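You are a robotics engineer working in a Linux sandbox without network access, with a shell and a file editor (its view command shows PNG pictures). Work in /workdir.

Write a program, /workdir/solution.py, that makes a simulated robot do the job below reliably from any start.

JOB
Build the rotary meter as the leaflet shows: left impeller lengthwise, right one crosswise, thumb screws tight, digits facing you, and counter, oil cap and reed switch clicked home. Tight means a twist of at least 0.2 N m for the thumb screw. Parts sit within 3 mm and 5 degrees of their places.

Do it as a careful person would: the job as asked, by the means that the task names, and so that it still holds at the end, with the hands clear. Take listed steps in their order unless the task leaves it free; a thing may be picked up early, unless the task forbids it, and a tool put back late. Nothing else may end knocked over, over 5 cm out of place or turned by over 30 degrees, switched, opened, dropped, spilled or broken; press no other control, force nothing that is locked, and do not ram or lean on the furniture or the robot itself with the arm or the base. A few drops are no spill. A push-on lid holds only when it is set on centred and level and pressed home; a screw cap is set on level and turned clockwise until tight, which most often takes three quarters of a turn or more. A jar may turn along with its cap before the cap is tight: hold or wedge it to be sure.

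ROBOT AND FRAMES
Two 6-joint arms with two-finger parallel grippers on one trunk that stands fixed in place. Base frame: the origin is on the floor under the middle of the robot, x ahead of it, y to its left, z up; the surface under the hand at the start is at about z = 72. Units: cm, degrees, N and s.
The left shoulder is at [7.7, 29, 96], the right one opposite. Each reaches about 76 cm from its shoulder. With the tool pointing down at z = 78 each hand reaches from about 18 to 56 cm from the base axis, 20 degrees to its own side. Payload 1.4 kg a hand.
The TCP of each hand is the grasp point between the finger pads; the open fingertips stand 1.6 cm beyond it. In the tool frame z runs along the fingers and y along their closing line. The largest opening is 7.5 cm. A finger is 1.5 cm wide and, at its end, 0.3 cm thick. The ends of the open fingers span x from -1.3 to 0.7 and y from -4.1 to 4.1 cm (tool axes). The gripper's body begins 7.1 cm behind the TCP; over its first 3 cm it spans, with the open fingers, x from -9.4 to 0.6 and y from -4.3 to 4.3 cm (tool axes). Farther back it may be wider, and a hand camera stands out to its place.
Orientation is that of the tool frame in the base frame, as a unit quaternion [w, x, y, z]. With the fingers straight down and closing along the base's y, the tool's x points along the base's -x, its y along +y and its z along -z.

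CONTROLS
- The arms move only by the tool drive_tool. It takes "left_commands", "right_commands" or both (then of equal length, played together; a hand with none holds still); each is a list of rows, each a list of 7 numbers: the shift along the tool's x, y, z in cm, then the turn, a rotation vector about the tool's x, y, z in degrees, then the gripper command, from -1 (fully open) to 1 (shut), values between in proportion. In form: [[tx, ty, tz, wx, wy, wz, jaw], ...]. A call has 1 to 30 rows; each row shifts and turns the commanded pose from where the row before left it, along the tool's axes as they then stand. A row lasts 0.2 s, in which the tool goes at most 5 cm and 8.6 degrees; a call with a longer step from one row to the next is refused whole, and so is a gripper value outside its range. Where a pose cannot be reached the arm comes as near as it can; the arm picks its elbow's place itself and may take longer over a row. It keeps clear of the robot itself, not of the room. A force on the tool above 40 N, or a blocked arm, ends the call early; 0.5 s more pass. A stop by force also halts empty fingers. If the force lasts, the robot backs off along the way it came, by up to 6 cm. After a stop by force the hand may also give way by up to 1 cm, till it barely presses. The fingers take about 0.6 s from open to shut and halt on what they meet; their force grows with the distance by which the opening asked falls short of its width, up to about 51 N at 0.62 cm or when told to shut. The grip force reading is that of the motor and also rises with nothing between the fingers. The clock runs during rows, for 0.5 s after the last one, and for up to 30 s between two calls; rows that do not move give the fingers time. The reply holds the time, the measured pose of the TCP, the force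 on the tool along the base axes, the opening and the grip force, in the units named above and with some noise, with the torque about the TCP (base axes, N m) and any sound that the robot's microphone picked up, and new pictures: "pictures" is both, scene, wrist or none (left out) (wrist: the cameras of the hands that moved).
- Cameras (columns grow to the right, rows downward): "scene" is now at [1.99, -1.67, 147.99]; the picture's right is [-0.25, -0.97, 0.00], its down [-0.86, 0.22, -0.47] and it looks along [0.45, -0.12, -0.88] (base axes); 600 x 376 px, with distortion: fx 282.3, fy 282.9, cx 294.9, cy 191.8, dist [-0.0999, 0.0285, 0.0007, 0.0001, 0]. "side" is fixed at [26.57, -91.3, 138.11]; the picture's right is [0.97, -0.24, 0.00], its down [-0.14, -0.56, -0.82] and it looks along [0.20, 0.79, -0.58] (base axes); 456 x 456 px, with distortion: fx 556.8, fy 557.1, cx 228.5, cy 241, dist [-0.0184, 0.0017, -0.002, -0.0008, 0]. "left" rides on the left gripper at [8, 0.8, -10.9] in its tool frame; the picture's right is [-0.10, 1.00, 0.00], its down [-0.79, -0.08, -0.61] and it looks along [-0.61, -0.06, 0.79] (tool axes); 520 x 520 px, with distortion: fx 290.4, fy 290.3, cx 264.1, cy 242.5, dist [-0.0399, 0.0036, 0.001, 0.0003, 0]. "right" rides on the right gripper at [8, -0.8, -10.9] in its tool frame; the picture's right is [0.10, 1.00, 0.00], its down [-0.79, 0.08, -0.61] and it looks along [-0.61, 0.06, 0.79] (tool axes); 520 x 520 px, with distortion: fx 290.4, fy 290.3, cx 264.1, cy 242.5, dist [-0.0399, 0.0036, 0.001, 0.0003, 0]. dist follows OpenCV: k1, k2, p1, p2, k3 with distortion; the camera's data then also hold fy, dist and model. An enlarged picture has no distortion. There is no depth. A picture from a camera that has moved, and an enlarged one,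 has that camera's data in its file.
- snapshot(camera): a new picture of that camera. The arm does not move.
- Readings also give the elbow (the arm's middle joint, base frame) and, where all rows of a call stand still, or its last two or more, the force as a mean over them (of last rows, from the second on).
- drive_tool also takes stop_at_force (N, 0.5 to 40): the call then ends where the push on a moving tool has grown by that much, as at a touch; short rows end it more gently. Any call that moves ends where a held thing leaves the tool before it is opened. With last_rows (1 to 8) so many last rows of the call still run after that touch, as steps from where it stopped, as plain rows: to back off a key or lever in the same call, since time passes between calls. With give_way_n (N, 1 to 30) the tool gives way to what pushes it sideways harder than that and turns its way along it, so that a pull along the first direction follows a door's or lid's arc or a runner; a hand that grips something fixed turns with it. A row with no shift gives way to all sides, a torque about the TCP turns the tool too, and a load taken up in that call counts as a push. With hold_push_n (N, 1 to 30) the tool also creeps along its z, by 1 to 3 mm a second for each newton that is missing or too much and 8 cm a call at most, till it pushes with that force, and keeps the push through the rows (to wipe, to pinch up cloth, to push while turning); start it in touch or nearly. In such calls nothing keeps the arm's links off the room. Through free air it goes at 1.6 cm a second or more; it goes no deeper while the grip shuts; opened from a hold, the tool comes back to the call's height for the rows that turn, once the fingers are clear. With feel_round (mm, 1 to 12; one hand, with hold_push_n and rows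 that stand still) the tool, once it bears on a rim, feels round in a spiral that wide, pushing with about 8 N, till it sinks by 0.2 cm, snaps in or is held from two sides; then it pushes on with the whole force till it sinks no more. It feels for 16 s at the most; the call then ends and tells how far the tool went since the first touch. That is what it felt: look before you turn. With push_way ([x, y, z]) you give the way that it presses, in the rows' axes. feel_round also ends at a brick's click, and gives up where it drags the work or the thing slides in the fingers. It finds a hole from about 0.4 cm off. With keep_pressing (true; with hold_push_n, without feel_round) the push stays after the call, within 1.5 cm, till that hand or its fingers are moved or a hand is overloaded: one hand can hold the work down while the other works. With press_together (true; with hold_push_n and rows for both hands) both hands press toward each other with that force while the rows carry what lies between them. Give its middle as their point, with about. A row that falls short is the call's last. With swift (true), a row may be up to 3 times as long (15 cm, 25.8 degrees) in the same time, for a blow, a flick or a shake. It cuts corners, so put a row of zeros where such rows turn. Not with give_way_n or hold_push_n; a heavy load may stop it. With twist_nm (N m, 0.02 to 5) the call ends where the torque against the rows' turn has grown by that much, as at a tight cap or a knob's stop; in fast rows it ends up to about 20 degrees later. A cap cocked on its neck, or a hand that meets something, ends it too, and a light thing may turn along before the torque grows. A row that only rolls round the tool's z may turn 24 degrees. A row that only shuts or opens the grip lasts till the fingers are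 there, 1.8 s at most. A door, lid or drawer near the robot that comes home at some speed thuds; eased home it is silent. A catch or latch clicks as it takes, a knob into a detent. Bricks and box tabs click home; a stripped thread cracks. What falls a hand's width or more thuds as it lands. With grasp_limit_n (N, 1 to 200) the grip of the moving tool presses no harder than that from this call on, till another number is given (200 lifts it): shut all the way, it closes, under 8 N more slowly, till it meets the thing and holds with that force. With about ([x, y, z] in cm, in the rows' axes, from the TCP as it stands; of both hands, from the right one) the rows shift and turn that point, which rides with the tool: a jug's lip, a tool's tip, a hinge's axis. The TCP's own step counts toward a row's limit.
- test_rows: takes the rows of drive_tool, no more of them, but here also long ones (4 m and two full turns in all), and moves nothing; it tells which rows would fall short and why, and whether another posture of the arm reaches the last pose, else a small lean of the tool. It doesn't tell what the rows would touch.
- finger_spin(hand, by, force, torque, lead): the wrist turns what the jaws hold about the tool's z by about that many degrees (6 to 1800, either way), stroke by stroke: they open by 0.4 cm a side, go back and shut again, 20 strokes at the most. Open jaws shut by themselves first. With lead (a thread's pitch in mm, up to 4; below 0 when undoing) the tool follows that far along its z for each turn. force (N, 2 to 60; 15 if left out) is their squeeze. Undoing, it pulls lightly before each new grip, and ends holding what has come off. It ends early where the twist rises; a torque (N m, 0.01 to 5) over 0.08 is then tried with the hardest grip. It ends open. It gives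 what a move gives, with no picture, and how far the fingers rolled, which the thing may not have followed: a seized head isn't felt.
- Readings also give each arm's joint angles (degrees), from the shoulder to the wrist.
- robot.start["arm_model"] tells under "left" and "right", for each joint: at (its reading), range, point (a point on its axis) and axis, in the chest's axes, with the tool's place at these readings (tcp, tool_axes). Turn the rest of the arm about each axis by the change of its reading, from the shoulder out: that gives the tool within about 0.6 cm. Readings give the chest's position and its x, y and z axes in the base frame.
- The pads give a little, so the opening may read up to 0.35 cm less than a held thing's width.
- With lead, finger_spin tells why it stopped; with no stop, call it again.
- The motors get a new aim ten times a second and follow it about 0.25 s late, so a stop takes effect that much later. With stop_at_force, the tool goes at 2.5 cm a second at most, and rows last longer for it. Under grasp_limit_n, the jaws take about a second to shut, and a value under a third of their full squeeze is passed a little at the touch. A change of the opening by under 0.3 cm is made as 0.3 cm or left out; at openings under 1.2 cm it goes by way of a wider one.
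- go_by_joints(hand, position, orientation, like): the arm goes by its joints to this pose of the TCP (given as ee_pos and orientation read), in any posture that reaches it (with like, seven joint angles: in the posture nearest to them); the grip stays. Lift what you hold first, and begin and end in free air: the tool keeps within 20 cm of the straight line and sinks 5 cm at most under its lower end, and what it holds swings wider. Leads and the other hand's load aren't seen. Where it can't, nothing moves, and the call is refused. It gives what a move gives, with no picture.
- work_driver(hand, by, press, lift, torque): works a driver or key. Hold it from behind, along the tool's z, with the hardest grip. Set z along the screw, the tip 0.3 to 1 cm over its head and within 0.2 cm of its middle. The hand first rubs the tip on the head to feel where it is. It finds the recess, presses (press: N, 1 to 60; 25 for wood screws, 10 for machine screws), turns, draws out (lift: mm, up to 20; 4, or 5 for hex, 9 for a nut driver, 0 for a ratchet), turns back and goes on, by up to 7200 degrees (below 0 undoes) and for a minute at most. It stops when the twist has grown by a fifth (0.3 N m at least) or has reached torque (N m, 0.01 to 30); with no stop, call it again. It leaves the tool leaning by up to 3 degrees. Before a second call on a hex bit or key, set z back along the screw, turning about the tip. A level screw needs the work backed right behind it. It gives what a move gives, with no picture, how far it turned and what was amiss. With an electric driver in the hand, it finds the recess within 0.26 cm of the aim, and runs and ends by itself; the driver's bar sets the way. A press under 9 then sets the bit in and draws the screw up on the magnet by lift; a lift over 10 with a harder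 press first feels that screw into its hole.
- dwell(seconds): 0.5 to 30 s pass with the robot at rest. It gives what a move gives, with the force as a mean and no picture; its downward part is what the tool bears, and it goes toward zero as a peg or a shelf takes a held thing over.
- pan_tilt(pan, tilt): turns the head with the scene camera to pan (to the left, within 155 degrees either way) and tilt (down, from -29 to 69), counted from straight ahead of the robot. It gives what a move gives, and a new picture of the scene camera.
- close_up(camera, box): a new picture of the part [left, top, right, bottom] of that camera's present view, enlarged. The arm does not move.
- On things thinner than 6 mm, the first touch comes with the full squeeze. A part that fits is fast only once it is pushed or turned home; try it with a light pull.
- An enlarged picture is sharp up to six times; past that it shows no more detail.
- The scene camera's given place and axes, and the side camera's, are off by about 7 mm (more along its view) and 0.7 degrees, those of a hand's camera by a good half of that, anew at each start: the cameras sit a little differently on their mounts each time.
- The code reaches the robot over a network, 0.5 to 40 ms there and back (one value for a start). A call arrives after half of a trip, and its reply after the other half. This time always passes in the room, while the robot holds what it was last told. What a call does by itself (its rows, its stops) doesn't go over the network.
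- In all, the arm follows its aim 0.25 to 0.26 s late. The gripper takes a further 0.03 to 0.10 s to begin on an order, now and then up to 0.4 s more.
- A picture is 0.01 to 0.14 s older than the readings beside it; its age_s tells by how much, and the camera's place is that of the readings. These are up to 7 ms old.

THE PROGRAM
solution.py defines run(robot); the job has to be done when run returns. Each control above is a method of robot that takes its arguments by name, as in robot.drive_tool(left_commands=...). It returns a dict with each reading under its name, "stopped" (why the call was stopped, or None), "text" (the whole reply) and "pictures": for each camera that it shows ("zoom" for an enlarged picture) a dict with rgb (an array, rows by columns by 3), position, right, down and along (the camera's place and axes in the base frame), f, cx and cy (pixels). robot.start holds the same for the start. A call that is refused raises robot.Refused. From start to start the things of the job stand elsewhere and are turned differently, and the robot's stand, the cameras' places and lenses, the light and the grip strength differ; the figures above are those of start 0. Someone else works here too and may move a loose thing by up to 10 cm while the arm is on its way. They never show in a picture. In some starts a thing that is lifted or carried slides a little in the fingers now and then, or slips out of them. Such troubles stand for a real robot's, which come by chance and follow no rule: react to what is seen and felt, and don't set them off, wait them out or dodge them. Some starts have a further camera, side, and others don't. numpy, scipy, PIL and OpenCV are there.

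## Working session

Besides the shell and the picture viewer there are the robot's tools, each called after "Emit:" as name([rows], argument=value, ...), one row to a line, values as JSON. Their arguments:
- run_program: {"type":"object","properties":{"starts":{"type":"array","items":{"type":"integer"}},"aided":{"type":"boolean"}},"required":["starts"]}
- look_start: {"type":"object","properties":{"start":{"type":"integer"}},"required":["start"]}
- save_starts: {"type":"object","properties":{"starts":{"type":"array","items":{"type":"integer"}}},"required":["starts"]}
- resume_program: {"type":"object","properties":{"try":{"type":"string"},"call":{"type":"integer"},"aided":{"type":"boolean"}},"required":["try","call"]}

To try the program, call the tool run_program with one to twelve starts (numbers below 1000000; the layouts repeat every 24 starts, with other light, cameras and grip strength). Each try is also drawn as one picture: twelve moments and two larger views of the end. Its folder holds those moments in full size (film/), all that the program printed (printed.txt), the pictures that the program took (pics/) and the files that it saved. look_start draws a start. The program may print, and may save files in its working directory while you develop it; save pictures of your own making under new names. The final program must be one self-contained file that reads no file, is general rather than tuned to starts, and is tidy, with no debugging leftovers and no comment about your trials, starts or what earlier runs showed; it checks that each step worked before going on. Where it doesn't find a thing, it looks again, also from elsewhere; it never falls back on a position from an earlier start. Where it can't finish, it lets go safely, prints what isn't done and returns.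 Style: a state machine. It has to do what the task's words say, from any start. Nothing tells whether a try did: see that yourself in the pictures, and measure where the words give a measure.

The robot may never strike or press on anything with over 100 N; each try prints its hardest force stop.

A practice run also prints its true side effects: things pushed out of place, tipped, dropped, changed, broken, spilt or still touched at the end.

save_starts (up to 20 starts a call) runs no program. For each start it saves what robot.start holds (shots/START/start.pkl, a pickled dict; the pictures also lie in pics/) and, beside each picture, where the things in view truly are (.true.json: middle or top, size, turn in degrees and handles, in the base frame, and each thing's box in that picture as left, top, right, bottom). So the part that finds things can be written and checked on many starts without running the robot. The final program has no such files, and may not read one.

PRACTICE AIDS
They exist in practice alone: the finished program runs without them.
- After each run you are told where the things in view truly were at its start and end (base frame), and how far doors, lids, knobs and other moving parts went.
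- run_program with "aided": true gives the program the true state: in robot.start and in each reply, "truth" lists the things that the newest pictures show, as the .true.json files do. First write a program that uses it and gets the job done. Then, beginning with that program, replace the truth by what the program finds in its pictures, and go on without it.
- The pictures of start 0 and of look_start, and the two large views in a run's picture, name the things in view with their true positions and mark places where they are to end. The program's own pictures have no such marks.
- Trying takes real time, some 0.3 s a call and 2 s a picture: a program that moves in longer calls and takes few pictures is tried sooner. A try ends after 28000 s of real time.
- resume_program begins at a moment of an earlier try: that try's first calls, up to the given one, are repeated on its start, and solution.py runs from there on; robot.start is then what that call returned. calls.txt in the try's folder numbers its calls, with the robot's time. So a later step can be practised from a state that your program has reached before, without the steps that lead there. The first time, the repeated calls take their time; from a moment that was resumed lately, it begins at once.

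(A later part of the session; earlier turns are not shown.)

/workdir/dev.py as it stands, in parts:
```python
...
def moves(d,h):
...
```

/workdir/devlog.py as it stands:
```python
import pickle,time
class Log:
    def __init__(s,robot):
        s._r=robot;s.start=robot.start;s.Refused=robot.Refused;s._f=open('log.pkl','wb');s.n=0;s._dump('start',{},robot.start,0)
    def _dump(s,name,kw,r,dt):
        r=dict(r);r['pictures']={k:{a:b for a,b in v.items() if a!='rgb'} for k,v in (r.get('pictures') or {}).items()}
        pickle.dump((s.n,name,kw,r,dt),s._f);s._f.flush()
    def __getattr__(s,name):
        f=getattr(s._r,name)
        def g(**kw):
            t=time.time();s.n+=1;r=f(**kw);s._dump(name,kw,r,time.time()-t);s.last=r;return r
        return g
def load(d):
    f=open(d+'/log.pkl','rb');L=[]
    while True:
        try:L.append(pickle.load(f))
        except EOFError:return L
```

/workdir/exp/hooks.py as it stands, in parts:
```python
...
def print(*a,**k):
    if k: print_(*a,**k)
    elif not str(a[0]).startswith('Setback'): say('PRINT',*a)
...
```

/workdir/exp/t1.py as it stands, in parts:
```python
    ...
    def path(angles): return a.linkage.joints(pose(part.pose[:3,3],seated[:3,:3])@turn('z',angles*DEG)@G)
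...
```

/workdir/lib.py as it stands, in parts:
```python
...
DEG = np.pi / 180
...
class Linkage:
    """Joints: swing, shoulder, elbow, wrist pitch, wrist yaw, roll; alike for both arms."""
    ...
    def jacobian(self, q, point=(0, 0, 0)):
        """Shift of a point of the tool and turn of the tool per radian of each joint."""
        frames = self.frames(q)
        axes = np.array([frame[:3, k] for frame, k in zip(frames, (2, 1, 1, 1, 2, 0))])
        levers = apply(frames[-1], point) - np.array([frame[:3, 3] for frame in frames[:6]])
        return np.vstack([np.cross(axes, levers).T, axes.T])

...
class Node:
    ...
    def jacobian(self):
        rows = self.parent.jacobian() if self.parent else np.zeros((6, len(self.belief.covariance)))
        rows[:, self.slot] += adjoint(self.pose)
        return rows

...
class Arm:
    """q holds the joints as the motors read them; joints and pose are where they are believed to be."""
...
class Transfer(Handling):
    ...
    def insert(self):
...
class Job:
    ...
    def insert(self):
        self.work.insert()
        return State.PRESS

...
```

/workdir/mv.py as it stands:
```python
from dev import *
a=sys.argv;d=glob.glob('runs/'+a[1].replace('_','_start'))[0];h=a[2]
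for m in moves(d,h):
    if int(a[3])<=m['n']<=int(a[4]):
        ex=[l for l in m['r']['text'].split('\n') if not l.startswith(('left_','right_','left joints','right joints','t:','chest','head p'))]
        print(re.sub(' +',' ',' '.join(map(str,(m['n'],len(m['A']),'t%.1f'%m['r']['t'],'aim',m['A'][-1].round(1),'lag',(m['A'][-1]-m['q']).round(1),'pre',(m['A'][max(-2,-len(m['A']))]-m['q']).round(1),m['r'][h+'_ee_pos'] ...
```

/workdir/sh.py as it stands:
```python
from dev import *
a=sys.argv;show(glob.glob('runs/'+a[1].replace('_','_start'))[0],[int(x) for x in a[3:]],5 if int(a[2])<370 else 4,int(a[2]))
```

```bash
cd /workdir && ./py mv.py 025_42 right 195 224 | cut -c1-200; ls runs/025_start42/film runs/025_start42/pics | tail -22 | tr '\n' ' '; cat mont.py; grep FOUND runs/025_start42/out.txt | cut -c1-150
```

```text
196 1 t328.7 aim [ 13.5 28.8 100.8 27.7 12.3 -46.3] lag [ 0.1 -0.3 -0.2 -0.2 -0.1 0. ] pre [ 0.1 -0.3 -0.2 -0.2 -0.1 0. ] [48.44, -19.41, 84.16] F [0.4, 0.4, -0.5] 
197 17 t333.1 aim [ -6.4 68.3 44.4 57.9 -6.9 -105.4] lag [ 0.3 -0.8 1.8 -0.8 -0. -0. ] pre [-0.2 1.4 2.7 -1.8 -1. -0.9] [61.52, -42.84, 79.06] F [4.4, -1.6, 1.9] 
199 1 t334.3 aim [ -6.8 68.8 42.3 58.8 -6.9 -105.4] lag [ 0.1 -0.2 -0.5 -0.2 0. -0. ] pre [ 0.1 -0.2 -0.5 -0.2 0. -0. ] [61.36, -42.89, 79.01] F [-1.0, -0.9, -0.7] 
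200 15 t337.9 aim [ -5.6 74.2 33.8 61.7 -12.2 -102.8] lag [ 0.2 -0.6 -1.8 0.2 0.1 -0. ] pre [ 0.7 1.6 -0.9 -1. -1. 0.9] [61.59, -43.38, 77.6] F [-15.0, 1.3, -1.5] 
202 1 t352.6 aim [ -5.8 74.6 35.1 61.6 -12.3 -102.7] lag [ 0. -2.5 0.5 -1.2 -0. -0.1] pre [ 0. -2.5 0.5 -1.2 -0. -0.1] [60.76, -43.31, 75.84] F [12.3, -1.2, -3.1] 
203 30 t354.1 aim [-6.9 59.7 35. 49.5 -6.3 10.2] lag [ -1.1 -13. 0.5 -15.1 6. 112.9] pre [ -1.1 -14.6 -4.9 -8.1 6. 112.9] [61.44, -43.36, 79.89] F [-3.8, 0.5, -0.2] ['stops so far: 1, the hardest at 4
204 5 t355.6 aim [ -5.7 72.4 34.4 64.5 -12.3 -102.7] lag [-0. -2.5 1.5 -1.5 0. -0. ] pre [-0. -2.5 1.5 -1.5 0. -0. ] [61.02, -43.31, 78.62] F [6.5, -0.7, -1.0] ['stops so far: 1, the hardest at 40 N']
205 1 t356.3 aim [ -5.7 74.2 33.5 65.3 -12.3 -102.7] lag [ 0. -1.1 0.8 -0.6 -0. -0.1] pre [ 0. -1.1 0.8 -0.6 -0. -0.1] [61.02, -43.34, 78.37] F [8.7, -0.6, -0.1] ['stops so far: 1, the hardest at 40 N
206 6 t358.1 aim [ -5.8 72.9 33.4 66.3 -12.3 -102.7] lag [ 0. 0.4 -1.5 0.6 0. -0. ] pre [ 0.1 -1.7 -0.6 1.7 0. -0. ] [60.94, -43.37, 79.91] F [-7.3, 0.5, -0.5] ['stops so far: 1, the hardest at 40 N']
207 1 t372.9 aim [ -5.8 71.8 35.4 65.1 -12.3 -102.7] lag [-0. -1.6 1. -1.1 -0. -0.1] pre [-0. -1.6 1. -1.1 -0. -0.1] [60.72, -43.32, 79.29] F [9.2, -1.4, -0.4] ['stops so far: 1, the hardest at 40 N']
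208 30 t374.5 aim [-8.7 65.7 52.7 25.9 4.6 -8.7] lag [ -2.8 -6.5 18.4 -39.5 15.5 89. ] pre [ -2.8 -6.6 13.6 -34.5 15.5 89. ] [61.06, -43.18, 80.26] F [7.0, -0.7, -0.4] ['stops so far: 2, the hardest a
209 5 t376.0 aim [ -5.9 71.9 34.2 65.2 -10.9 -97.7] lag [-0. 0.3 -0.7 1.1 -0. 0.5] pre [-0. 0.3 -0.7 1.1 -0. 0.5] [61.54, -43.2, 80.71] F [9.6, -0.2, -1.9] ['stops so far: 2, the hardest at 40 N']
210 1 t376.7 aim [ -5.9 71.1 34.8 63.9 -10.9 -98.1] lag [-0. 0.7 -1.6 1.1 -0. -0.1] pre [-0. 0.7 -1.6 1.1 -0. -0.1] [61.71, -43.2, 81.04] F [-7.4, 1.1, -1.0] ['stops so far: 2, the hardest at 40 N']
211 6 t378.4 aim [ -5.9 69.7 34.9 64.8 -10.9 -98.2] lag [-0.1 -0.8 0.5 -0.3 0. 0.2] pre [-0.1 -2.9 -0.4 1. 0. -0.7] [61.62, -43.14, 81.82] F [8.7, -0.4, -0.6] ['stops so far: 2, the hardest at 40 N']
212 1 t393.3 aim [ -5.8 70.2 34.1 65. -10.9 -98.3] lag [ 0. 0.2 -1.6 0.3 -0.1 0. ] pre [ 0. 0.2 -1.6 0.3 -0.1 0. ] [61.38, -43.13, 81.66] F [-7.0, -0.3, -0.6] ['stops so far: 2, the hardest at 40 N']
213 30 t399.8 aim [ -7.4 65.7 49.7 32. -12.1 39.5] lag [-0. -0.2 0.1 -0.2 0.1 -0. ] pre [-0.5 2. 0.9 -1.3 -1.1 0.8] [66.25, -38.6, 79.37] F [4.7, -0.4, 0.1] ['stops so far: 2, the hardest at 40 N']
215 1 t401.2 aim [ -7.4 65.5 49.5 32.1 -12.3 39.5] lag [-0. -0. -0.7 0.1 -0. -0. ] pre [-0. -0. -0.7 0.1 -0. -0. ] [66.16, -38.58, 79.41] F [-4.5, 1.0, -0.8] ['stops so far: 2, the hardest at 40 N']
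216 30 t404.4 aim [ -5.7 70.1 24.4 72.3 -12.3 -72.3] lag [ 1.4 9. -8.5 8.6 0.1 -82. ] pre [ 1.3 8.9 -8.4 8. 0. -77.9] [60.19, -39.56, 89.34] F [-5.0, 0.1, -3.7] ['stops so far: 3, the hardest at 40 N'
217 5 t406.0 aim [ -7. 60.8 32.7 63.6 -12.3 9.6] lag [-0. 0. 0.7 1.4 0.1 -0.9] pre [-0. 0. 0.7 1.4 0.1 -0.9] [61.15, -39.62, 90.26] F [12.2, -1.1, 1.8] ['stops so far: 3, the hardest at 40 N']
218 1 t406.7 aim [ -7. 60.4 32. 62. -12.4 10.5] lag [ 0. -0.3 -0.4 0.2 0.1 -0. ] pre [ 0. -0.3 -0.4 0.2 0.1 -0. ] [61.22, -39.71, 90.26] F [2.2, -0.4, 0.6] ['stops so far: 3, the hardest at 40 N']
219 6 t408.4 aim [ -7. 59. 32. 62.2 -11.9 10.7] lag [ 0.1 -0.1 -1.7 0.3 -0.1 -0. ] pre [ 0.6 -2.2 -2.5 1.5 1.1 0.9] [60.96, -39.47, 91.04] F [-11.7, 1.9, -5.3] ['stops so far: 3, the hardest at 40 N']
220 1 t409.4 aim [ -7.1 58.7 33.4 61.8 -11.8 10.8] lag [ 0. -2.4 -0.4 -1.3 0. 0.1] pre [ 0. -2.4 -0.4 -1.3 0. 0.1] [60.2, -39.39, 88.9] F [11.1, -1.5, 0.8] ['stops so far: 3, the hardest at 40 N']
221 30 t411.3 aim [ -5.4 73.1 40.6 57.5 -13.4 -104.2] lag [ 1.6 5.2 6.2 -8.3 -1.6 -92.7] pre [ 1.6 4.9 4.5 -6.3 -1.6 -92.7] [57.4, -40.62, 82.75] F [10.6, -1.5, -0.6] ['stops so far: 4, the hardest at
222 5 t412.8 aim [ -7. 67.5 34.2 65.6 -11.8 -11.5] lag [-0. 2.4 -1.4 1.7 0. -0.8] pre [-0. 2.4 -1.4 1.7 0. -0.8] [58.28, -40.66, 84.67] F [-6.2, -0.5, -1.1] ['stops so far: 4, the hardest at 40 N']
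223 1 t413.5 aim [ -7. 64.6 35.6 63.6 -11.8 -10.8] lag [ 0.1 -0.6 0.1 -0.3 0.1 -0. ] pre [ 0.1 -0.6 0.1 -0.3 0.1 -0. ] [58.29, -40.74, 84.63] F [-6.6, -0.1, -1.3] ['stops so far: 4, the hardest at 40 
224 21 t418.8 aim [-67.1 -20.1 111.3 63.3 -2.1 0.1] lag [-0.3 0. 2.8 -1.5 0.2 -0.1] pre [-0.8 -1.1 3.7 -2.6 1.4 0.7] [14.89, -52.49, 104.08] F [0.3, -0.5, 3.0] ['stops so far: 5, the hardest at 40 N',
199_zoom.json 199_zoom.png 200_zoom.json 200_zoom.png 206_zoom.json 206_zoom.png 207_zoom.json 207_zoom.png 212_zoom.json 212_zoom.png 213_zoom.json 213_zoom.png 221_zoom.json 221_zoom.png 222_zoom.json 222_zoom.png 226_zoom.json 226_zoom.png 229_zoom.json 229_zoom.png 245_zoom.json 245_zoom.png import sys,cv2,numpy as np
def mont(files,out,cols=3,size=None,rot=False):
    ims=[cv2.imread(f) if isinstance(f,str) else f for f in files]
    if rot: ims=[i[::-1,::-1] for i in ims]
    if size: ims=[cv2.resize(i,(size,int(size*i.shape[0]/i.shape[1])),interpolation=cv2.INTER_AREA) for i in ims]
    h=max(i.shape[0] for i in ims);w=max(i.shape[1] for i in ims)
    rows=(len(ims)+cols-1)//cols
    M=np.zeros((rows*h,cols*w,3),np.uint8)
    for k,i in enumerate(ims): M[k//cols*h:k//cols*h+i.shape[0],k%cols*w:k%cols*w+i.shape[1]]=i
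    cv2.imwrite(out,M)
if __name__=='__main__':
    a=sys.argv
    mont(a[5:],a[1],int(a[2]),int(a[3]) or None,bool(int(a[4])))
FOUND gear cover 12.6 TRUE [7.9 -12.1 2.5] foot 0.0 yaw 83 tilt 0 belief [7.85 -12.02 2.42] yaw 83 tilt 1
FOUND head plate 9.6 TRUE [27.6 13.8 0.7] foot 0.0 yaw 7 tilt 0 belief [27.52 13.74 0.7 ] yaw 7 tilt 0
FOUND counter 9.5 TRUE [29.5 -15. 1.8] foot 0.0 yaw 74 tilt 0 belief [29.46 -15.01 1.77] yaw 74 tilt 0
FOUND impeller 8.8 TRUE [-16.5 9. 5.6] foot 0.8 yaw -35 tilt 0 belief [-16.48 9.05 5.43] yaw 144 tilt 0
FOUND impeller 9.0 TRUE [-31.4 8.5 4.7] foot 0.0 yaw -6 tilt 0 belief [-31.34 8.51 4.67] yaw 174 tilt 0
FOUND timing gear 8.6 TRUE [-13.9 -12.2 0.7] foot 0.0 yaw -120 tilt 0 belief [-13.88 -12.2 0.7 ] yaw 5 tilt 0
FOUND timing gear 8.2 TRUE [10.8 3.7 0.7] foot 0.0 yaw -48 tilt 0 belief [10.73 3.71 0.7 ] yaw 9 tilt 0
FOUND ball bearing 7.3 TRUE [1.1 -6.4 0.6] foot 0.0 yaw -115 tilt 3 belief [1.1 -6.41 0.56] yaw 0 tilt 1
FOUND ball bearing 7.0 TRUE [-7. 11.8 0.6] foot 0.0 yaw 10 tilt 0 belief [-7.02 11.78 0.55] yaw -0 tilt 0
FOUND magnet coupling 8.9 TRUE [-24.2 -15.9 0.6] foot 0.0 yaw -150 tilt 0 belief [-24.18 -15.8 0.6 ] yaw -1 tilt 0
FOUND oil cap 6.6 TRUE [21. -9.7 0.9] foot 0.0 yaw -2 tilt 0 belief [20.99 -9.7 0.83] yaw -0 tilt 0
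FOUND reed switch 6.5 TRUE [-9.7 -1.3 2. ] foot 0.0 yaw 97 tilt 0 belief [-9.66 -1.32 1.94] yaw -0 tilt 0
FOUND thumb screw 7.3 TRUE [-25.3 1.6 4.6] foot 0.3 yaw 0 tilt 3 belief [-25.32 1.79 4.54] yaw 1 tilt 4
FOUND thumb screw 7.2 TRUE [-16.3 1.6 4.6] foot 0.3 yaw 0 tilt 3 belief [-16.31 1.8 4.54] yaw 1 tilt 3
FOUND dowel pin 4.4 TRUE [-26.5 -5. 2.2] foot 0.4 yaw 0 tilt 0 belief [-26.46 -4.93 2.2 ] yaw -0 tilt 1
FOUND dowel pin 4.3 TRUE [-21. -5. 2.2] foot 0.4 yaw 0 tilt 0 belief [-21.04 -4.99 2.2 ] yaw 0 tilt 2
```

View /workdir/runs/025_start42/film.png

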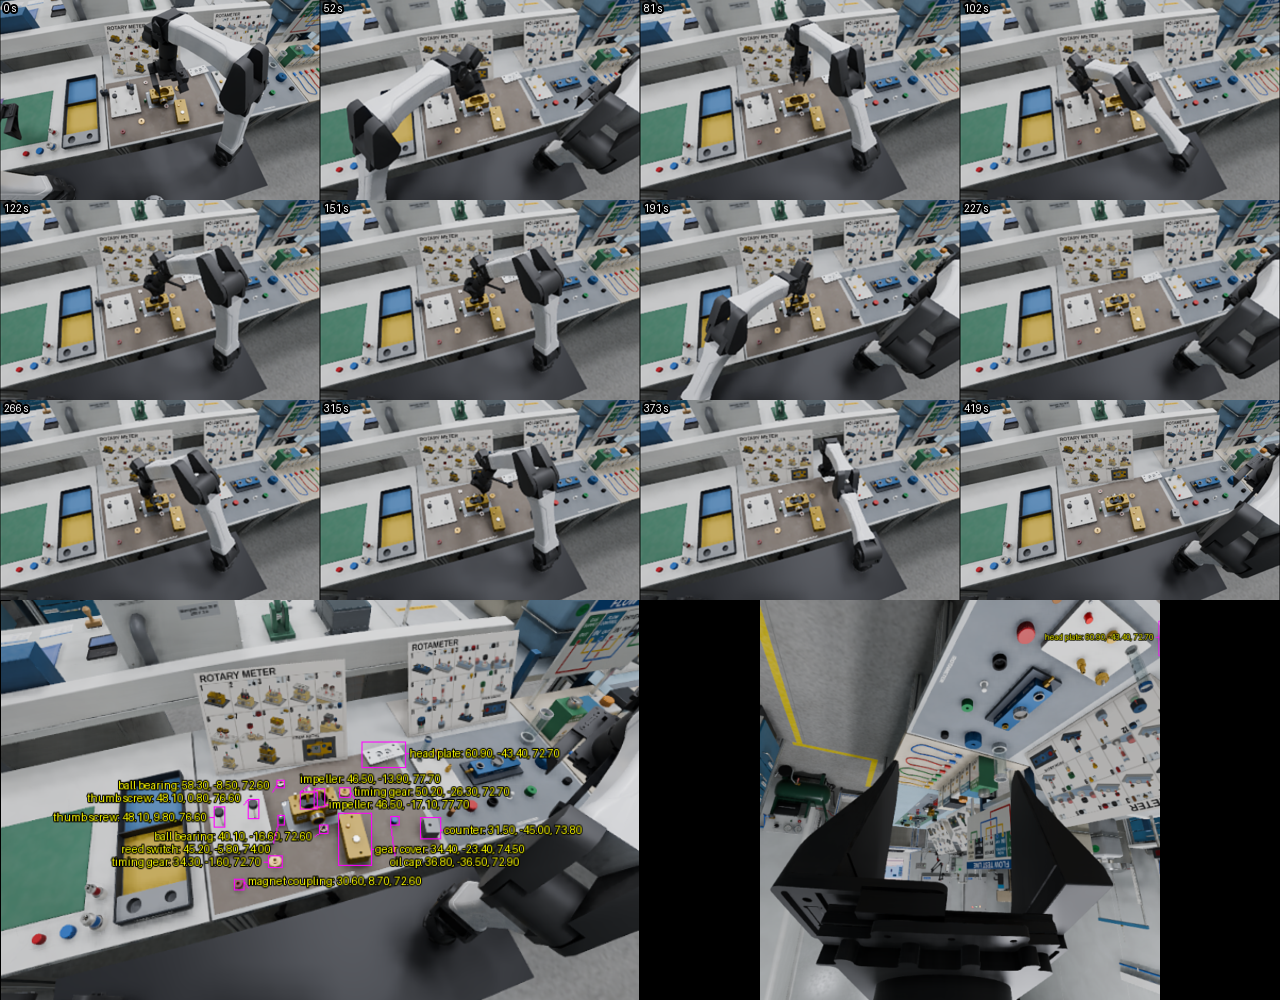

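```bash
cd /workdir && ./py sh.py 025_42 440 198 201 214; cat > /tmp/t.py <<'EOF'
import sys;sys.path.insert(0,'/workdir')
from devlog import load
L=load('/workdir/runs/025_start42')
for n,name,kw,r,dt in L[196:206]+L[218:222]:
    print(n,name,{k:v for k,v in kw.items() if 'comm' not in k and k!='box' and k!='orientation' and k!='like'},r.get('t'),r.get('right_ee_pos'),r.get('right_joint angles'),[l for l in r['text'].split('\n') if not l.startswith(('left_','right_','left joints','right joints','t:','chest','head p','stop'))] if name!='close_up' else r['pictures']['zoom']['position'])
EOF
python3 /tmp/t.py | cut -c1-260; sed -n 196,206p runs/025_start42/calls.txt | cut -c1-200
```

```text
196 go_by_joints {'hand': 'right', 'position': [48.65457622522538, -19.314892734689675, 84.5095539139428]} 328.7 [48.44, -19.41, 84.16] [13.5, 29.2, 0.0, 101.0, 27.9, 77.7, -46.3] []
197 drive_tool {} 333.1 [61.52, -42.84, 79.06] [-6.8, 69.1, 0.0, 42.5, 59.0, 96.9, -105.4] []
198 close_up {'camera': 'right'} None None None [ 61.66 -49.11  91.09]
199 go_by_joints {'hand': 'right', 'position': [61.74452047580136, -42.868594238564256, 79.51013299855836]} 334.3 [61.36, -42.89, 79.01] [-6.8, 68.9, 0.0, 43.1, 58.7, 96.9, -105.4] []
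200 drive_tool {} 337.9 [61.59, -43.38, 77.6] [-5.8, 75.0, 0.0, 35.3, 61.8, 102.3, -102.7] []
201 close_up {'camera': 'right'} None None None [ 61.84 -48.58  90.09]
202 go_by_joints {'hand': 'right', 'position': [61.830267647239396, -43.40831040524278, 78.03638958012306]} 352.6 [60.76, -43.31, 75.84] [-5.8, 77.0, 0.0, 34.9, 62.6, 102.3, -102.7] []
203 drive_tool {} 354.1 [61.44, -43.36, 79.89] [-5.7, 72.7, 0.0, 34.7, 64.6, 102.3, -102.7] []
204 drive_tool {'grasp_limit_n': 200} 355.6 [61.02, -43.31, 78.62] [-5.8, 74.5, 0.0, 33.7, 65.5, 102.3, -102.7] []
205 go_by_joints {'hand': 'right', 'position': [61.24141471320723, -43.336237629924845, 79.05519631688547]} 356.3 [61.02, -43.34, 78.37] [-5.8, 75.1, 0.0, 33.1, 65.6, 102.3, -102.7] []
218 go_by_joints {'hand': 'right', 'position': [61.29228082649077, -39.633470435334395, 90.70354484117829]} 406.7 [61.22, -39.71, 90.26] [-7.1, 60.5, 0.0, 32.7, 61.6, 102.4, 10.5] []
219 drive_tool {} 408.4 [60.96, -39.47, 91.04] [-7.1, 59.1, 0.0, 33.6, 62.0, 101.8, 10.8] []
220 go_by_joints {'hand': 'right', 'position': [61.099559303845595, -39.48656220918295, 91.47876307543744]} 409.4 [60.2, -39.39, 88.9] [-7.1, 61.2, 0.0, 33.7, 63.1, 101.8, 10.8] []
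221 drive_tool {} 411.3 [57.4, -40.62, 82.75] [-7.0, 67.8, 0.0, 34.5, 65.7, 101.8, -11.6] []
196 328.7 s go_by_joints
197 333.1 s drive_tool
198 333.1 s close_up
199 334.3 s go_by_joints
200 337.9 s drive_tool
201 337.9 s close_up
202 352.6 s go_by_joints
203 354.1 s drive_tool
204 355.6 s drive_tool
205 356.3 s go_by_joints
206 358.1 s drive_tool
```

View /tmp/m.png

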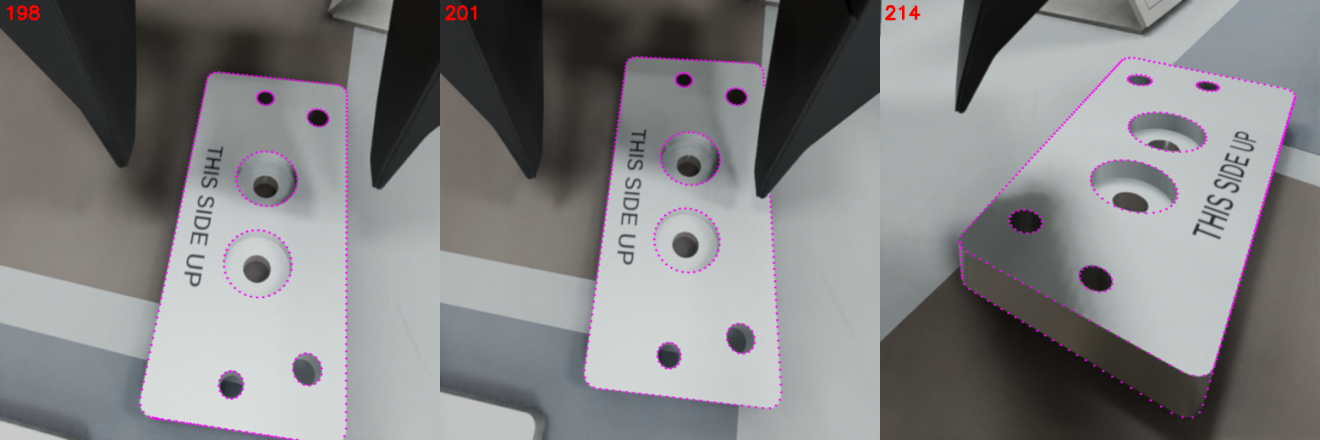

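```bash
cd /workdir && grep -n "def moves" -A22 dev.py; cat > tq.py <<'EOF'
from dev import *
a=sys.argv;d=glob.glob('runs/'+a[1].replace('_','_start'))[0];h=a[2];k=Linkage(load(d)[0][3],h)
for m in moves(d,h):
    if int(a[3])<=m['n']<=int(a[4]):
        r=m['r'];tau=k.jacobian(m['q']*DEG).T@np.r_[r[h+'_ft_force'],np.array(r[h+'_wrist_torque'])*100]
        tr=[np.round(t['centre'],1) for t in r.get('truth',[]) if t['name']==a[5]] if len(a)>5 else ''
        print(m['n'],'q',m['q'][1:4].round(1),'lag',(m['A'][-1]-m['q'])[1:4].round(1),'fromF',(-tau/Arm.STIFFNESS/DEG)[1:4].round(1),tr)
EOF
./py tq.py 025_42 right 190 224 'head plate'
```

```text
70:def moves(d,h):
71-    L=load(d);st=L[0][3];k=Linkage(st,h);T=read_tool(st,h);q0=k.joints(T);a0=q0;out=[]
72-    for n,name,kw,r,dt in L[1:]:
73-        if name=='go_by_joints' and kw['hand']==h: T=pose(kw['position'],Rotation.from_quat(np.roll(kw['orientation'],-1)).as_matrix());A=[k.joints(T)]
74-        elif name!='drive_tool' or h+'_commands' not in kw: continue
75-        else:
76-            A=[]
77-            for row in kw[h+'_commands']: T=T@nudge(np.array(row[:6])*[1,1,1,DEG,DEG,DEG]);A.append(k.joints(T))
78-        if r['stopped']: T=read_tool(r,h)
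79-        q=k.joints(read_tool(r,h));out.append(dict(n=n,A=np.array(A)/DEG,a0=a0/DEG,q0=q0/DEG,q=q/DEG,kw=kw,r=r,name=name,k=k));q0=q;a0=A[-1]
80-    return out
81-def fits(d):
82-    f=open(d+'/fits.pkl','rb');L=[]
83-    while True:
84-        try:L.append(pickle.load(f))
85-        except EOFError:return L
86-KIND={k.name:k for k in list(globals().values()) if isinstance(k,Kind)};KIND['body']=BODY
87-@functools.cache
88-def zoomfiles(d): return {l[0]:f for l,f in zooms(d)}
89-def screens_of(f): return [(fingers_shape(w) if n=='fingers' else KIND[n].shape,T) for n,T,w in f['scr']]
90-def views(ds,name,least=.3,cam=None):
91-    return [[pic(zoomfiles(d)[f['n']]),f['frame'],screens_of(f)] for d in ds for f in fits(d) if f['name']==name and f['match']>least]
92-def overlay(p,shape,T,scr,im=None,col=(255,0,255)):
190 q [ 33.5 101.4  24.8] lag [ 1.7  0.6 -1.4] fromF [ 0.4  0.2 -0.6] [array([ 60.3, -43.1,  72.7])]
191 q [ 33.4 101.2  25.2] lag [-0.3 -0.  -0.5] fromF [0.1 0.1 0.1] [array([ 60.3, -43.1,  72.7])]
192 q [ 33.4 101.2  25.2] lag [-0.4 -0.  -0.3] fromF [-0.   0.   0.3] [array([ 60.3, -43.1,  72.7])]
193 q [ 29.2 100.9  28. ] lag [-0.6  0.2 -0.5] fromF [-0.2 -0.1 -0.3] [array([ 60.3, -43.1,  72.7])]
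196 q [ 29.2 101.   27.9] lag [-0.3 -0.2 -0.2] fromF [-0.1  0.   0.4] [array([ 60.3, -43.1,  72.7])]
197 q [69.1 42.6 58.8] lag [-0.8  1.8 -0.8] fromF [1.3 1.3 6.5] [array([ 60.9, -43.4,  72.7])]
199 q [69.  42.8 58.9] lag [-0.2 -0.5 -0.2] fromF [-0.4 -0.3 -1.4] [array([ 60.9, -43.4,  72.7])]
200 q [74.8 35.6 61.5] lag [-0.6 -1.8  0.2] fromF [ -2.5  -3.  -19.4] [array([ 60.9, -43.4,  72.7])]
202 q [77.2 34.6 62.8] lag [-2.5  0.5 -1.2] fromF [ 0.5  1.6 14.9] [array([ 60.9, -43.4,  72.7])]
203 q [72.8 34.6 64.6] lag [-13.    0.5 -15.1] fromF [-0.5 -0.7 -5. ] [array([ 60.9, -43.4,  72.7])]
204 q [74.9 32.9 65.9] lag [-2.5  1.5 -1.5] fromF [0.4 0.9 7.8] [array([ 60.9, -43.4,  72.7])]
205 q [75.3 32.7 65.8] lag [-1.1  0.8 -0.6] fromF [ 1.   1.5 10.9] [array([ 60.9, -43.4,  72.7])]
206 q [72.5 34.9 65.7] lag [ 0.4 -1.5  0.6] fromF [-1.  -1.3 -9.2] [array([ 60.9, -43.4,  72.7])]
207 q [73.3 34.5 66.1] lag [-1.6  1.  -1.1] fromF [ 0.9  1.5 11.4] [array([ 60.9, -43.4,  72.7])]
208 q [72.2 34.3 65.4] lag [ -6.5  18.4 -39.5] fromF [0.6 1.1 8.7] [array([ 60.9, -43.4,  72.7])]
209 q [71.5 34.9 64.1] lag [ 0.3 -0.7  1.1] fromF [ 0.3  1.2 11.5] [array([ 60.9, -43.4,  72.7])]
210 q [70.5 36.4 62.8] lag [ 0.7 -1.6  1.1] fromF [-1.1 -1.4 -9.2] [array([ 60.9, -43.4,  72.7])]
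211 q [70.6 34.4 65.1] lag [-0.8  0.5 -0.3] fromF [ 0.6  1.2 10.5] [array([ 60.9, -43.4,  72.7])]
212 q [70.  35.7 64.7] lag [ 0.2 -1.6  0.3] fromF [-0.9 -1.3 -9. ] [array([ 60.9, -43.4,  72.7])]
213 q [65.9 49.6 32.2] lag [-0.2  0.1 -0.2] fromF [0.6 0.9 5.7] [array([ 60.9, -43.4,  72.7])]
215 q [65.5 50.2 32. ] lag [-0.  -0.7  0.1] fromF [-0.9 -1.1 -6.2] [array([ 60.9, -43.4,  72.7])]
216 q [61.1 32.9 63.7] lag [ 9.  -8.5  8.6] fromF [-1.7 -1.6 -8.4] [array([ 60.9, -43.4,  72.7])]
217 q [60.8 32.1 62.2] lag [0.  0.7 1.4] fromF [ 1.1  2.  16.6] [array([ 60.9, -43.4,  72.7])]
218 q [60.6 32.4 61.7] lag [-0.3 -0.4  0.2] fromF [0.3 0.4 3. ] [array([ 60.9, -43.4,  72.7])]
219 q [59.  33.6 61.9] lag [-0.1 -1.7  0.3] fromF [ -2.4  -2.7 -17.3] [array([ 60.9, -43.4,  72.7])]
220 q [61.1 33.8 63.1] lag [-2.4 -0.4 -1.3] fromF [ 0.8  1.7 15. ] [array([ 60.9, -43.4,  72.7])]
221 q [67.9 34.3 65.8] lag [ 5.2  6.2 -8.3] fromF [ 0.7  1.6 14.1] [array([ 60.9, -43.4,  72.7])]
222 q [65.1 35.6 63.9] lag [ 2.4 -1.4  1.7] fromF [-0.8 -1.1 -8. ] [array([ 60.9, -43.4,  72.7])]
223 q [65.2 35.5 63.9] lag [-0.6  0.1 -0.3] fromF [-1.  -1.3 -9. ] [array([ 60.9, -43.4,  72.7])]
224 q [-20.1 108.5  64.8] lag [ 0.   2.8 -1.5] fromF [0.5 0.8 2.1] [array([ 60.9, -43.4,  72.7])]
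```

```bash
cd /workdir && cat > /tmp/t.py <<'EOF'
from dev import *
bins=[20,35,42,50,60,75,90,130]
print(bins)
for d in sorted(glob.glob('runs/02[235]_start*')):
  for h in('left','right'):
    M=[m for m in moves(d,h) if not m['r']['stopped'] and abs(m['q'][0])<55]
    X=[(m['q'][2],abs(m['A'][-1]-m['q'])[2],np.hypot(*m['r'][h+'_ft_force'][:2])) for m in M if len(m['A'])>2 and abs(m['A'][-1]-m['A'][-2]).max()>.3 and abs(m['A'][-3]-m['A'][-2]).max()<.01]
    X=np.array(X)
    if len(X)<3 or X[:,0].min()>60: continue
    o=[]
    for a,b in zip(bins,bins[1:]):
        s=X[(X[:,0]>=a)&(X[:,0]<b)]
        o.append('%3d %.1f %4.1f'%(len(s),np.median(s[:,1]),np.median(s[:,2])) if len(s) else ' '*12)
    print(d[5:],h[0],'|'.join(o))
EOF
./py /tmp/t.py
```

```text
[20, 35, 42, 50, 60, 75, 90, 130]
022_start24 l             |            |            | 20 0.3  2.5| 34 0.3  2.0| 20 0.2  1.5| 12 0.2  1.1
022_start29 l             |            |            | 11 0.3  1.5| 53 0.3  1.6| 22 0.3  1.0| 31 0.2  0.8
022_start31 l   1 0.6  4.1|            |            |  3 0.3  2.5| 34 0.4  1.1| 10 0.3  2.2|  5 0.2  1.0
022_start31 r             |            |            | 17 0.2  2.3| 60 0.2  1.8| 26 0.1  1.0| 55 0.2  0.9
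022_start33 l             |            |  5 0.8  4.8|  6 0.2  1.3| 35 0.2  2.2| 36 0.3  1.1|228 0.2  1.0
023_start25 l   1 0.1  6.5|            |  2 0.3  1.6|            |  1 0.3  3.4|            |            
023_start25 r             | 11 0.4  4.2|            | 10 0.1  2.4|            |  1 0.3  2.6|  8 0.2  1.1
023_start26 l             |            |            | 19 1.0  3.4| 20 0.4  1.3|  7 0.3  0.9| 23 0.2  0.8
023_start26 r             |            |  8 0.4  5.6| 17 0.3  2.7| 14 0.2  1.6| 42 0.2  1.4| 44 0.2  1.0
023_start27 l   1 1.7 10.8|            |            |  9 0.5  1.7|            |  5 0.4  1.9|            
023_start27 r             |            |            |  3 0.1  0.9|  1 0.3  2.1|            |            
023_start30 l             |            |            | 13 0.4  2.0|            |  5 0.1  1.7|            
023_start30 r             |            |            |  4 0.4  3.5| 11 0.2  2.1| 35 0.2  1.3| 30 0.2  0.8
023_start32 r             |            |            | 23 0.2  1.6| 16 0.2  1.7|  3 0.1  1.5| 10 0.3  1.1
023_start34 l             |  1 1.0  4.4| 10 0.2  3.6| 13 0.2  3.8|  5 0.7  3.6|            | 10 0.2  1.2
023_start34 r             |            |  1 0.5  4.8| 20 0.2  2.2| 52 0.2  1.8| 29 0.3  1.3| 60 0.2  1.0
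023_start36 l             |            |            |  5 0.2  3.2| 33 0.2  1.6| 10 0.4  1.5| 18 0.2  0.8
023_start36 r             |            |            | 24 0.9  2.5| 30 0.1  1.5|  3 0.3  1.4| 24 0.2  0.9
023_start38 l   2 1.0  3.6|            |  1 0.4  7.5|            | 21 0.3  1.9|            |  7 0.2  1.1
023_start38 r             |            |  6 0.3  3.8|  2 0.0  1.6|            |            |  2 0.2  1.0
025_start42 l             |            |            | 12 0.5  2.7|  4 0.1  3.0|            |            
025_start42 r   3 1.5  8.7|  1 1.8 15.1|  2 0.9  4.7|            | 16 0.2  2.4| 12 0.1  1.8| 32 0.3  1.5
025_start43 r             |            | 19 0.1  2.3| 22 0.1  3.1| 50 0.1  1.4| 55 0.1  1.2| 34 0.2  1.0
025_start49 l   1 2.0  1.9|  1 0.2  1.5|            |  1 0.8  5.1|            |            |            
025_start49 r             | 27 0.9  6.7| 26 0.3  4.1|  9 0.3  3.7|            |            |            
025_start51 l             |  1 0.1  1.4|            | 12 0.5  1.6|            |  5 0.2  1.3|  1 0.3  1.9
025_start51 r   6 0.5  1.6| 28 0.4  2.0| 50 0.4  2.6| 46 0.1  1.6| 49 0.1  1.5| 28 0.1  1.5| 48 0.1  1.0
025_start52 l             |            |  1 0.5  1.9|  1 0.0  3.7|            |            |  1 0.1  0.4
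025_start52 r   1 1.7  2.4|            | 26 0.4  2.1| 37 0.2  2.0| 62 0.1  1.3| 15 0.2  1.8| 66 0.2  1.1
025_start56 l             |            |  1 0.3  1.3|  1 0.1  4.5|  8 0.3  2.8|  9 0.2  1.7|  1 0.5  1.7
025_start56 r             | 10 0.3  3.3|  4 0.7  4.4| 50 0.2  2.1| 69 0.3  2.0| 21 0.2  1.9| 68 0.2  1.2
025_start58 l             |            |  4 0.2  2.4|  6 0.6  3.1|  4 0.1  2.9|            |  9 0.2  0.9
025_start58 r             |            |            | 31 0.3  2.5| 29 0.2  1.7| 30 0.2  1.3| 63 0.2  1.0
025_start60 l             |            |            | 22 0.2  2.4| 34 0.2  1.1| 12 0.3  1.8| 34 0.1  0.8
025_start60 r             |            | 11 0.4  4.0| 41 0.1  2.2| 32 0.1  1.6|  8 0.3  2.1| 15 0.2  1.2
```

```bash
cd /workdir && cat > tq.py <<'EOF'
from dev import *
a=sys.argv;d=glob.glob('runs/'+a[1].replace('_','_start'))[0];h=a[2]
for m in moves(d,h):
    if int(a[3])<=m['n']<=int(a[4]):
        r=m['r'];print(re.sub(' +',' ',' '.join(map(str,(m['n'],len(m['A']),'%.1f'%r['t'],'q',m['q'].round(1),'lag',(m['A'][-1]-m['q'])[1:4].round(1),'F',r[h+'_ft_force'][0],'w',r[h+'_width'])))))
EOF
./py tq.py 025_49 right 76 112; sed -n '/#7[0-9] t/,/#141/p' runs/025_start49/out.txt | cut -c1-150 | head -64
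```

```text
76 6 177.4 q [31.1 72.8 47. 9.1 -9.9 3.9] lag [ 0. -0.1 -0.2] F 3.3 w 2.19
78 4 179.1 q [31.1 72.7 47.2 8.9 -9.1 4.7] lag [-0.3 -0.3 0.2] F 3.4 w 2.19
80 9 181.7 q [31.1 74.7 47.1 7.7 -9.1 4.6] lag [-0.2 -0.2 -0.5] F -7.7 w 2.19
82 4 183.3 q [31.2 74.7 47.4 6.8 -9.2 4.6] lag [-0.4 -0.2 0.2] F -1.1 w 2.19
83 4 184.6 q [31.1 74.7 47.4 7.1 -9.9 4.5] lag [-0.4 -0.1 -0.1] F -1.4 w 2.19
84 4 185.9 q [31. 74.6 47.5 7.5 -9.2 4.5] lag [-0.3 -0.3 -0.5] F 3.8 w 2.19
85 4 187.3 q [31. 74.7 47.4 7.1 -9.1 4.8] lag [-0.3 -0.4 0.1] F 0.5 w 2.19
86 4 188.6 q [31. 74.7 47.2 7.4 -8.7 4.8] lag [-0.4 0. -0.3] F -4.4 w 2.19
88 4 190.2 q [31. 74.6 47.3 7.3 -9.2 4.6] lag [-0.3 -0.1 -0.3] F -0.8 w 2.19
90 5 192.0 q [31. 75.6 47.1 7.4 -9.1 4.7] lag [-0.7 0. -0.3] F -4.8 w 2.19
91 5 193.5 q [31.1 75.6 47.1 7.3 -9.2 4.7] lag [-0.5 0.1 -0.3] F 0.1 w 0.0
92 5 195.0 q [31.1 75.6 47. 7.4 -9.2 4.7] lag [-0.4 0. -0.3] F -0.7 w 2.19
93 9 197.3 q [31. 72.4 47.1 10.8 -9.2 4.7] lag [-0.7 -0.1 -0.1] F 1.9 w 2.19
94 1 203.0 q [31. 72.3 47.1 10.8 -9.1 4.6] lag [-0.3 -0.2 -0.1] F 1.1 w 2.19
95 8 205.1 q [31.1 70.6 48. 11.4 -9.6 4.3] lag [-0.3 -0.3 -0.3] F -4.5 w 3.21
97 1 210.5 q [31.1 70.8 47.7 11.4 -9.6 4.4] lag [-0.6 0.3 -0.3] F 6.7 w 3.21
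98 8 212.6 q [29.3 74. 41.1 14.4 -4. -1.5] lag [-1. 1.2 -1.1] F 5.1 w 3.21
100 7 214.8 q [29.2 75.2 41.8 11.1 -3.4 -1.2] lag [ 0.3 -0.5 0.4] F -8.6 w 2.3
101 5 216.4 q [29.2 76.1 40.7 11.8 -3.3 -1.6] lag [-0.7 0.5 -0.3] F 1.0 w 2.3
103 8 218.7 q [29.2 78.5 40.7 11.1 -3.3 -1.5] lag [-0.8 -0.1 -1.1] F 3.3 w 2.3
104 5 220.3 q [29.2 78.3 39.4 10.5 -3.3 -1.1] lag [-0.6 1.2 -0.4] F 1.0 w 2.3
106 4 221.8 q [29.2 77.8 39.7 10.6 -3.2 -1.5] lag [ 0. -0.4 0.6] F -6.6 w 2.3
107 4 223.1 q [29.3 78. 38.3 12.5 -3.8 -1.5] lag [-0.5 1.1 -1.5] F -0.3 w 2.3
109 6 225.1 q [29.3 79.6 38.8 12.3 -3.7 -1.5] lag [-0.6 -0.5 -0.1] F 7.4 w 2.3
110 5 226.6 q [29.3 79.6 38.9 12.2 -3.4 -1.5] lag [-0.4 -0.2 -0.2] F 1.5 w 0.0
111 5 228.1 q [29.3 79.6 38.8 12.3 -3.4 -1.4] lag [-0.5 0.2 -0.4] F 3.1 w 2.3
112 9 230.4 q [29.3 75.6 39.6 15.3 -3.5 -1.4] lag [-0.3 -0.6 0.5] F -3.7 w 2.3
CHOOSE #71 t164
PLAN impeller -> mat right c21.3 w0.78 pinch [0. 0. -0.17] rel137 [30. 82. 37. 15. -8. 7.] [22. 32. 139. -13. 42. -58.]
APPROACH #71 t164
	#74 r impeller m0.77 n261 s2.7 [-0.65 -0.04 0.41 0.75 0.17 -0.42] 
GRASP #74 t173
	square x1 [0.54 0.26 0.09]
	#77 r impeller m0.78 n235 s3.6 [-0.21 0.35 0.17 0.17 -0.16 0.19] 
	trim 1.5 x1 [-0.14 0.15] [-0.03 -0.09 0.02 -0.17 -0.21 -0.05] h2.51
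	#79 r impeller m0.79 n228 s1.3 [-0.09 0. 0.06 -0.17 -0.1 0.05] 
	trim 1.5 x0 [-0.07 -0.07] [-0.07 -0.07 0.03 -0.28 -0.25 -0. ] h2.47
	#81 r impeller m0.81 n102 s1.7 [-0.03 0.1 0.08 0.06 -0.19 -0.02] 
	trim 0.0 x5 [0.1 0.03] [0.03 -0.11 0.01 -0.67 -0.51 -0.27] h0.68
	#87 r impeller m0.83 n109 s1.3 [0.04 -0.06 0.08 -0.12 -0.22 -0.14] 
	trim 0.0 x1 [0.07 -0.17] [0.02 -0.06 0. -0.45 -0.49 -0.15] h0.66
	#89 r impeller m0.82 n104 s1.2 [-0.03 0.05 0.04 0.05 0.01 0.08] 
	trim 0.0 x0 [-0.01 -0. ] [-0.01 -0. 0. -0.41 -0.47 -0.09] h0.63
SETBACK #91 t194 the fingers missed the impeller
RECOVER #91 t194
CHOOSE #93 t197
PLAN impeller -> mat right c22.7 w0.78 pinch [0. 0. -0.17] rel137 [30. 79. 44. 12. -8. 8.] [22. 32. 139. -13. 42. -58.]
APPROACH #93 t197
	#96 r impeller m0.83 n258 s2.0 [1.09 -0.14 0.12 0. -0.01 6.61] WIDE(0.23) 
SETBACK #96 t205 the impeller lies a little differently
CHOOSE #96 t205
PLAN impeller -> mat right c22.8 w0.78 pinch [0. 0. -0.17] rel137 [28. 82. 38. 14. -2. 2.] [22. 32. 139. -13. 42. -58.]
APPROACH #96 t205
	#99 r impeller m0.79 n263 s1.5 [0.14 0.15 0.08 0.33 -0.06 0.08] 
GRASP #99 t213
	#102 r impeller m0.78 n237 s1.1 [0.09 -0.05 0.06 0.15 -0.11 -0.05] 
	trim 1.5 x0 [-0.11 -0.05] [-0.11 -0.05 0.04 0.14 -0.11 -0.17] h2.24
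	#105 r impeller m0.75 n160 s1.5 [0.14 0.07 0.06 -0.07 -0.33 -0.07] 
	trim 0.0 x2 [-0.14 -0.15] [0.08 -0.04 -0.02 0.61 -0.99 -0.04] h1.58
	#108 r impeller m0.74 n193 s2.2 [-0.08 0.17 0.02 0.12 0.15 0.2 ] 
	trim 0.0 x0 [-0. 0.11] [-0. 0.11 -0.02 0.71 -0.9 0.12] h1.56
SETBACK #110 t227 the fingers missed the impeller
RECOVER #110 t227
CHOOSE #112 t230
PLAN impeller -> mat right c25.9 w0.78 pinch [0. 0. -0.17] rel137 [28. 82. 37. 15. -2. 2.] [22. 32. 139. -13. 42. -58.]
APPROACH #112 t230
	#115 r impeller m0.78 n263 s1.8 [-0.05 0.22 0.11 0.2 -0.04 0.17] 
GRASP #115 t237
	#117 r impeller m0.79 n240 s0.6 [-0.04 -0.01 0.02 0.09 0.04 0.02] 
	trim 1.5 x0 [-0.2 -0.09] [-0.2 -0.09 0.07 0.04 0.3 0.06] h2.44
	#119 r impeller m0.69 n128 s2.0 [0.13 -0.03 0.14 0.01 -0.36 -0.07] 
	trim 0.0 x1 [0.13 0.07] [-0.07 -0.04 0.03 0.12 -0.08 0.06] h1.20
	#121 r impeller m0.76 n157 s1.4 [-0.05 -0.01 -0.13 -0.15 0.09 -0.02] 
	trim 0.0 x0 [-0.1 -0.04] [-0.1 -0.04 0.04 0.07 -0.05 0.07] h1.32
SETBACK #124 t249 the fingers do not get down to the impeller
RECOVER #124 t249
CHOOSE #126 t253
PLAN impeller -> mat right c28.5 w0.78 pinch [0. 0. -0.17] rel137 [28. 82. 37. 15. -2. 2.] [22. 32. 139. -13. 42. -58.]
APPROACH #126 t253
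	#129 r impeller m0.79 n259 s3.2 [0.43 0.13 0.13 0.07 -0.16 0.01] 
GRASP #129 t260
	#132 r impeller m0.71 n171 s2.5 [0.21 0.14 -0.05 -0.14 0.06 0.08] 
	trim 1.5 x0 [0.01 0.02] [0.01 0.02 -0.01 0.29 -0.34 -0.01] h1.38
	#135 r impeller m0.81 n65 s1.4 [0.09 -0.04 0.05 -0.02 -0.2 -0.22] 
	trim 0.0 x3 [-0.23 -0.11] [0.05 -0.02 -0.01 0.69 -1.31 -0.06] h1.08
	#139 r impeller m0.71 n155 s3.0 [0.23 0.22 -0.06 -0.03 0.05 0.21] 
	trim 0.0 x0 [0.05 0.07] [0.05 0.07 -0.03 0.71 -1.35 0.09] h1.07
SETBACK #141 t276 the fingers missed the impeller
```

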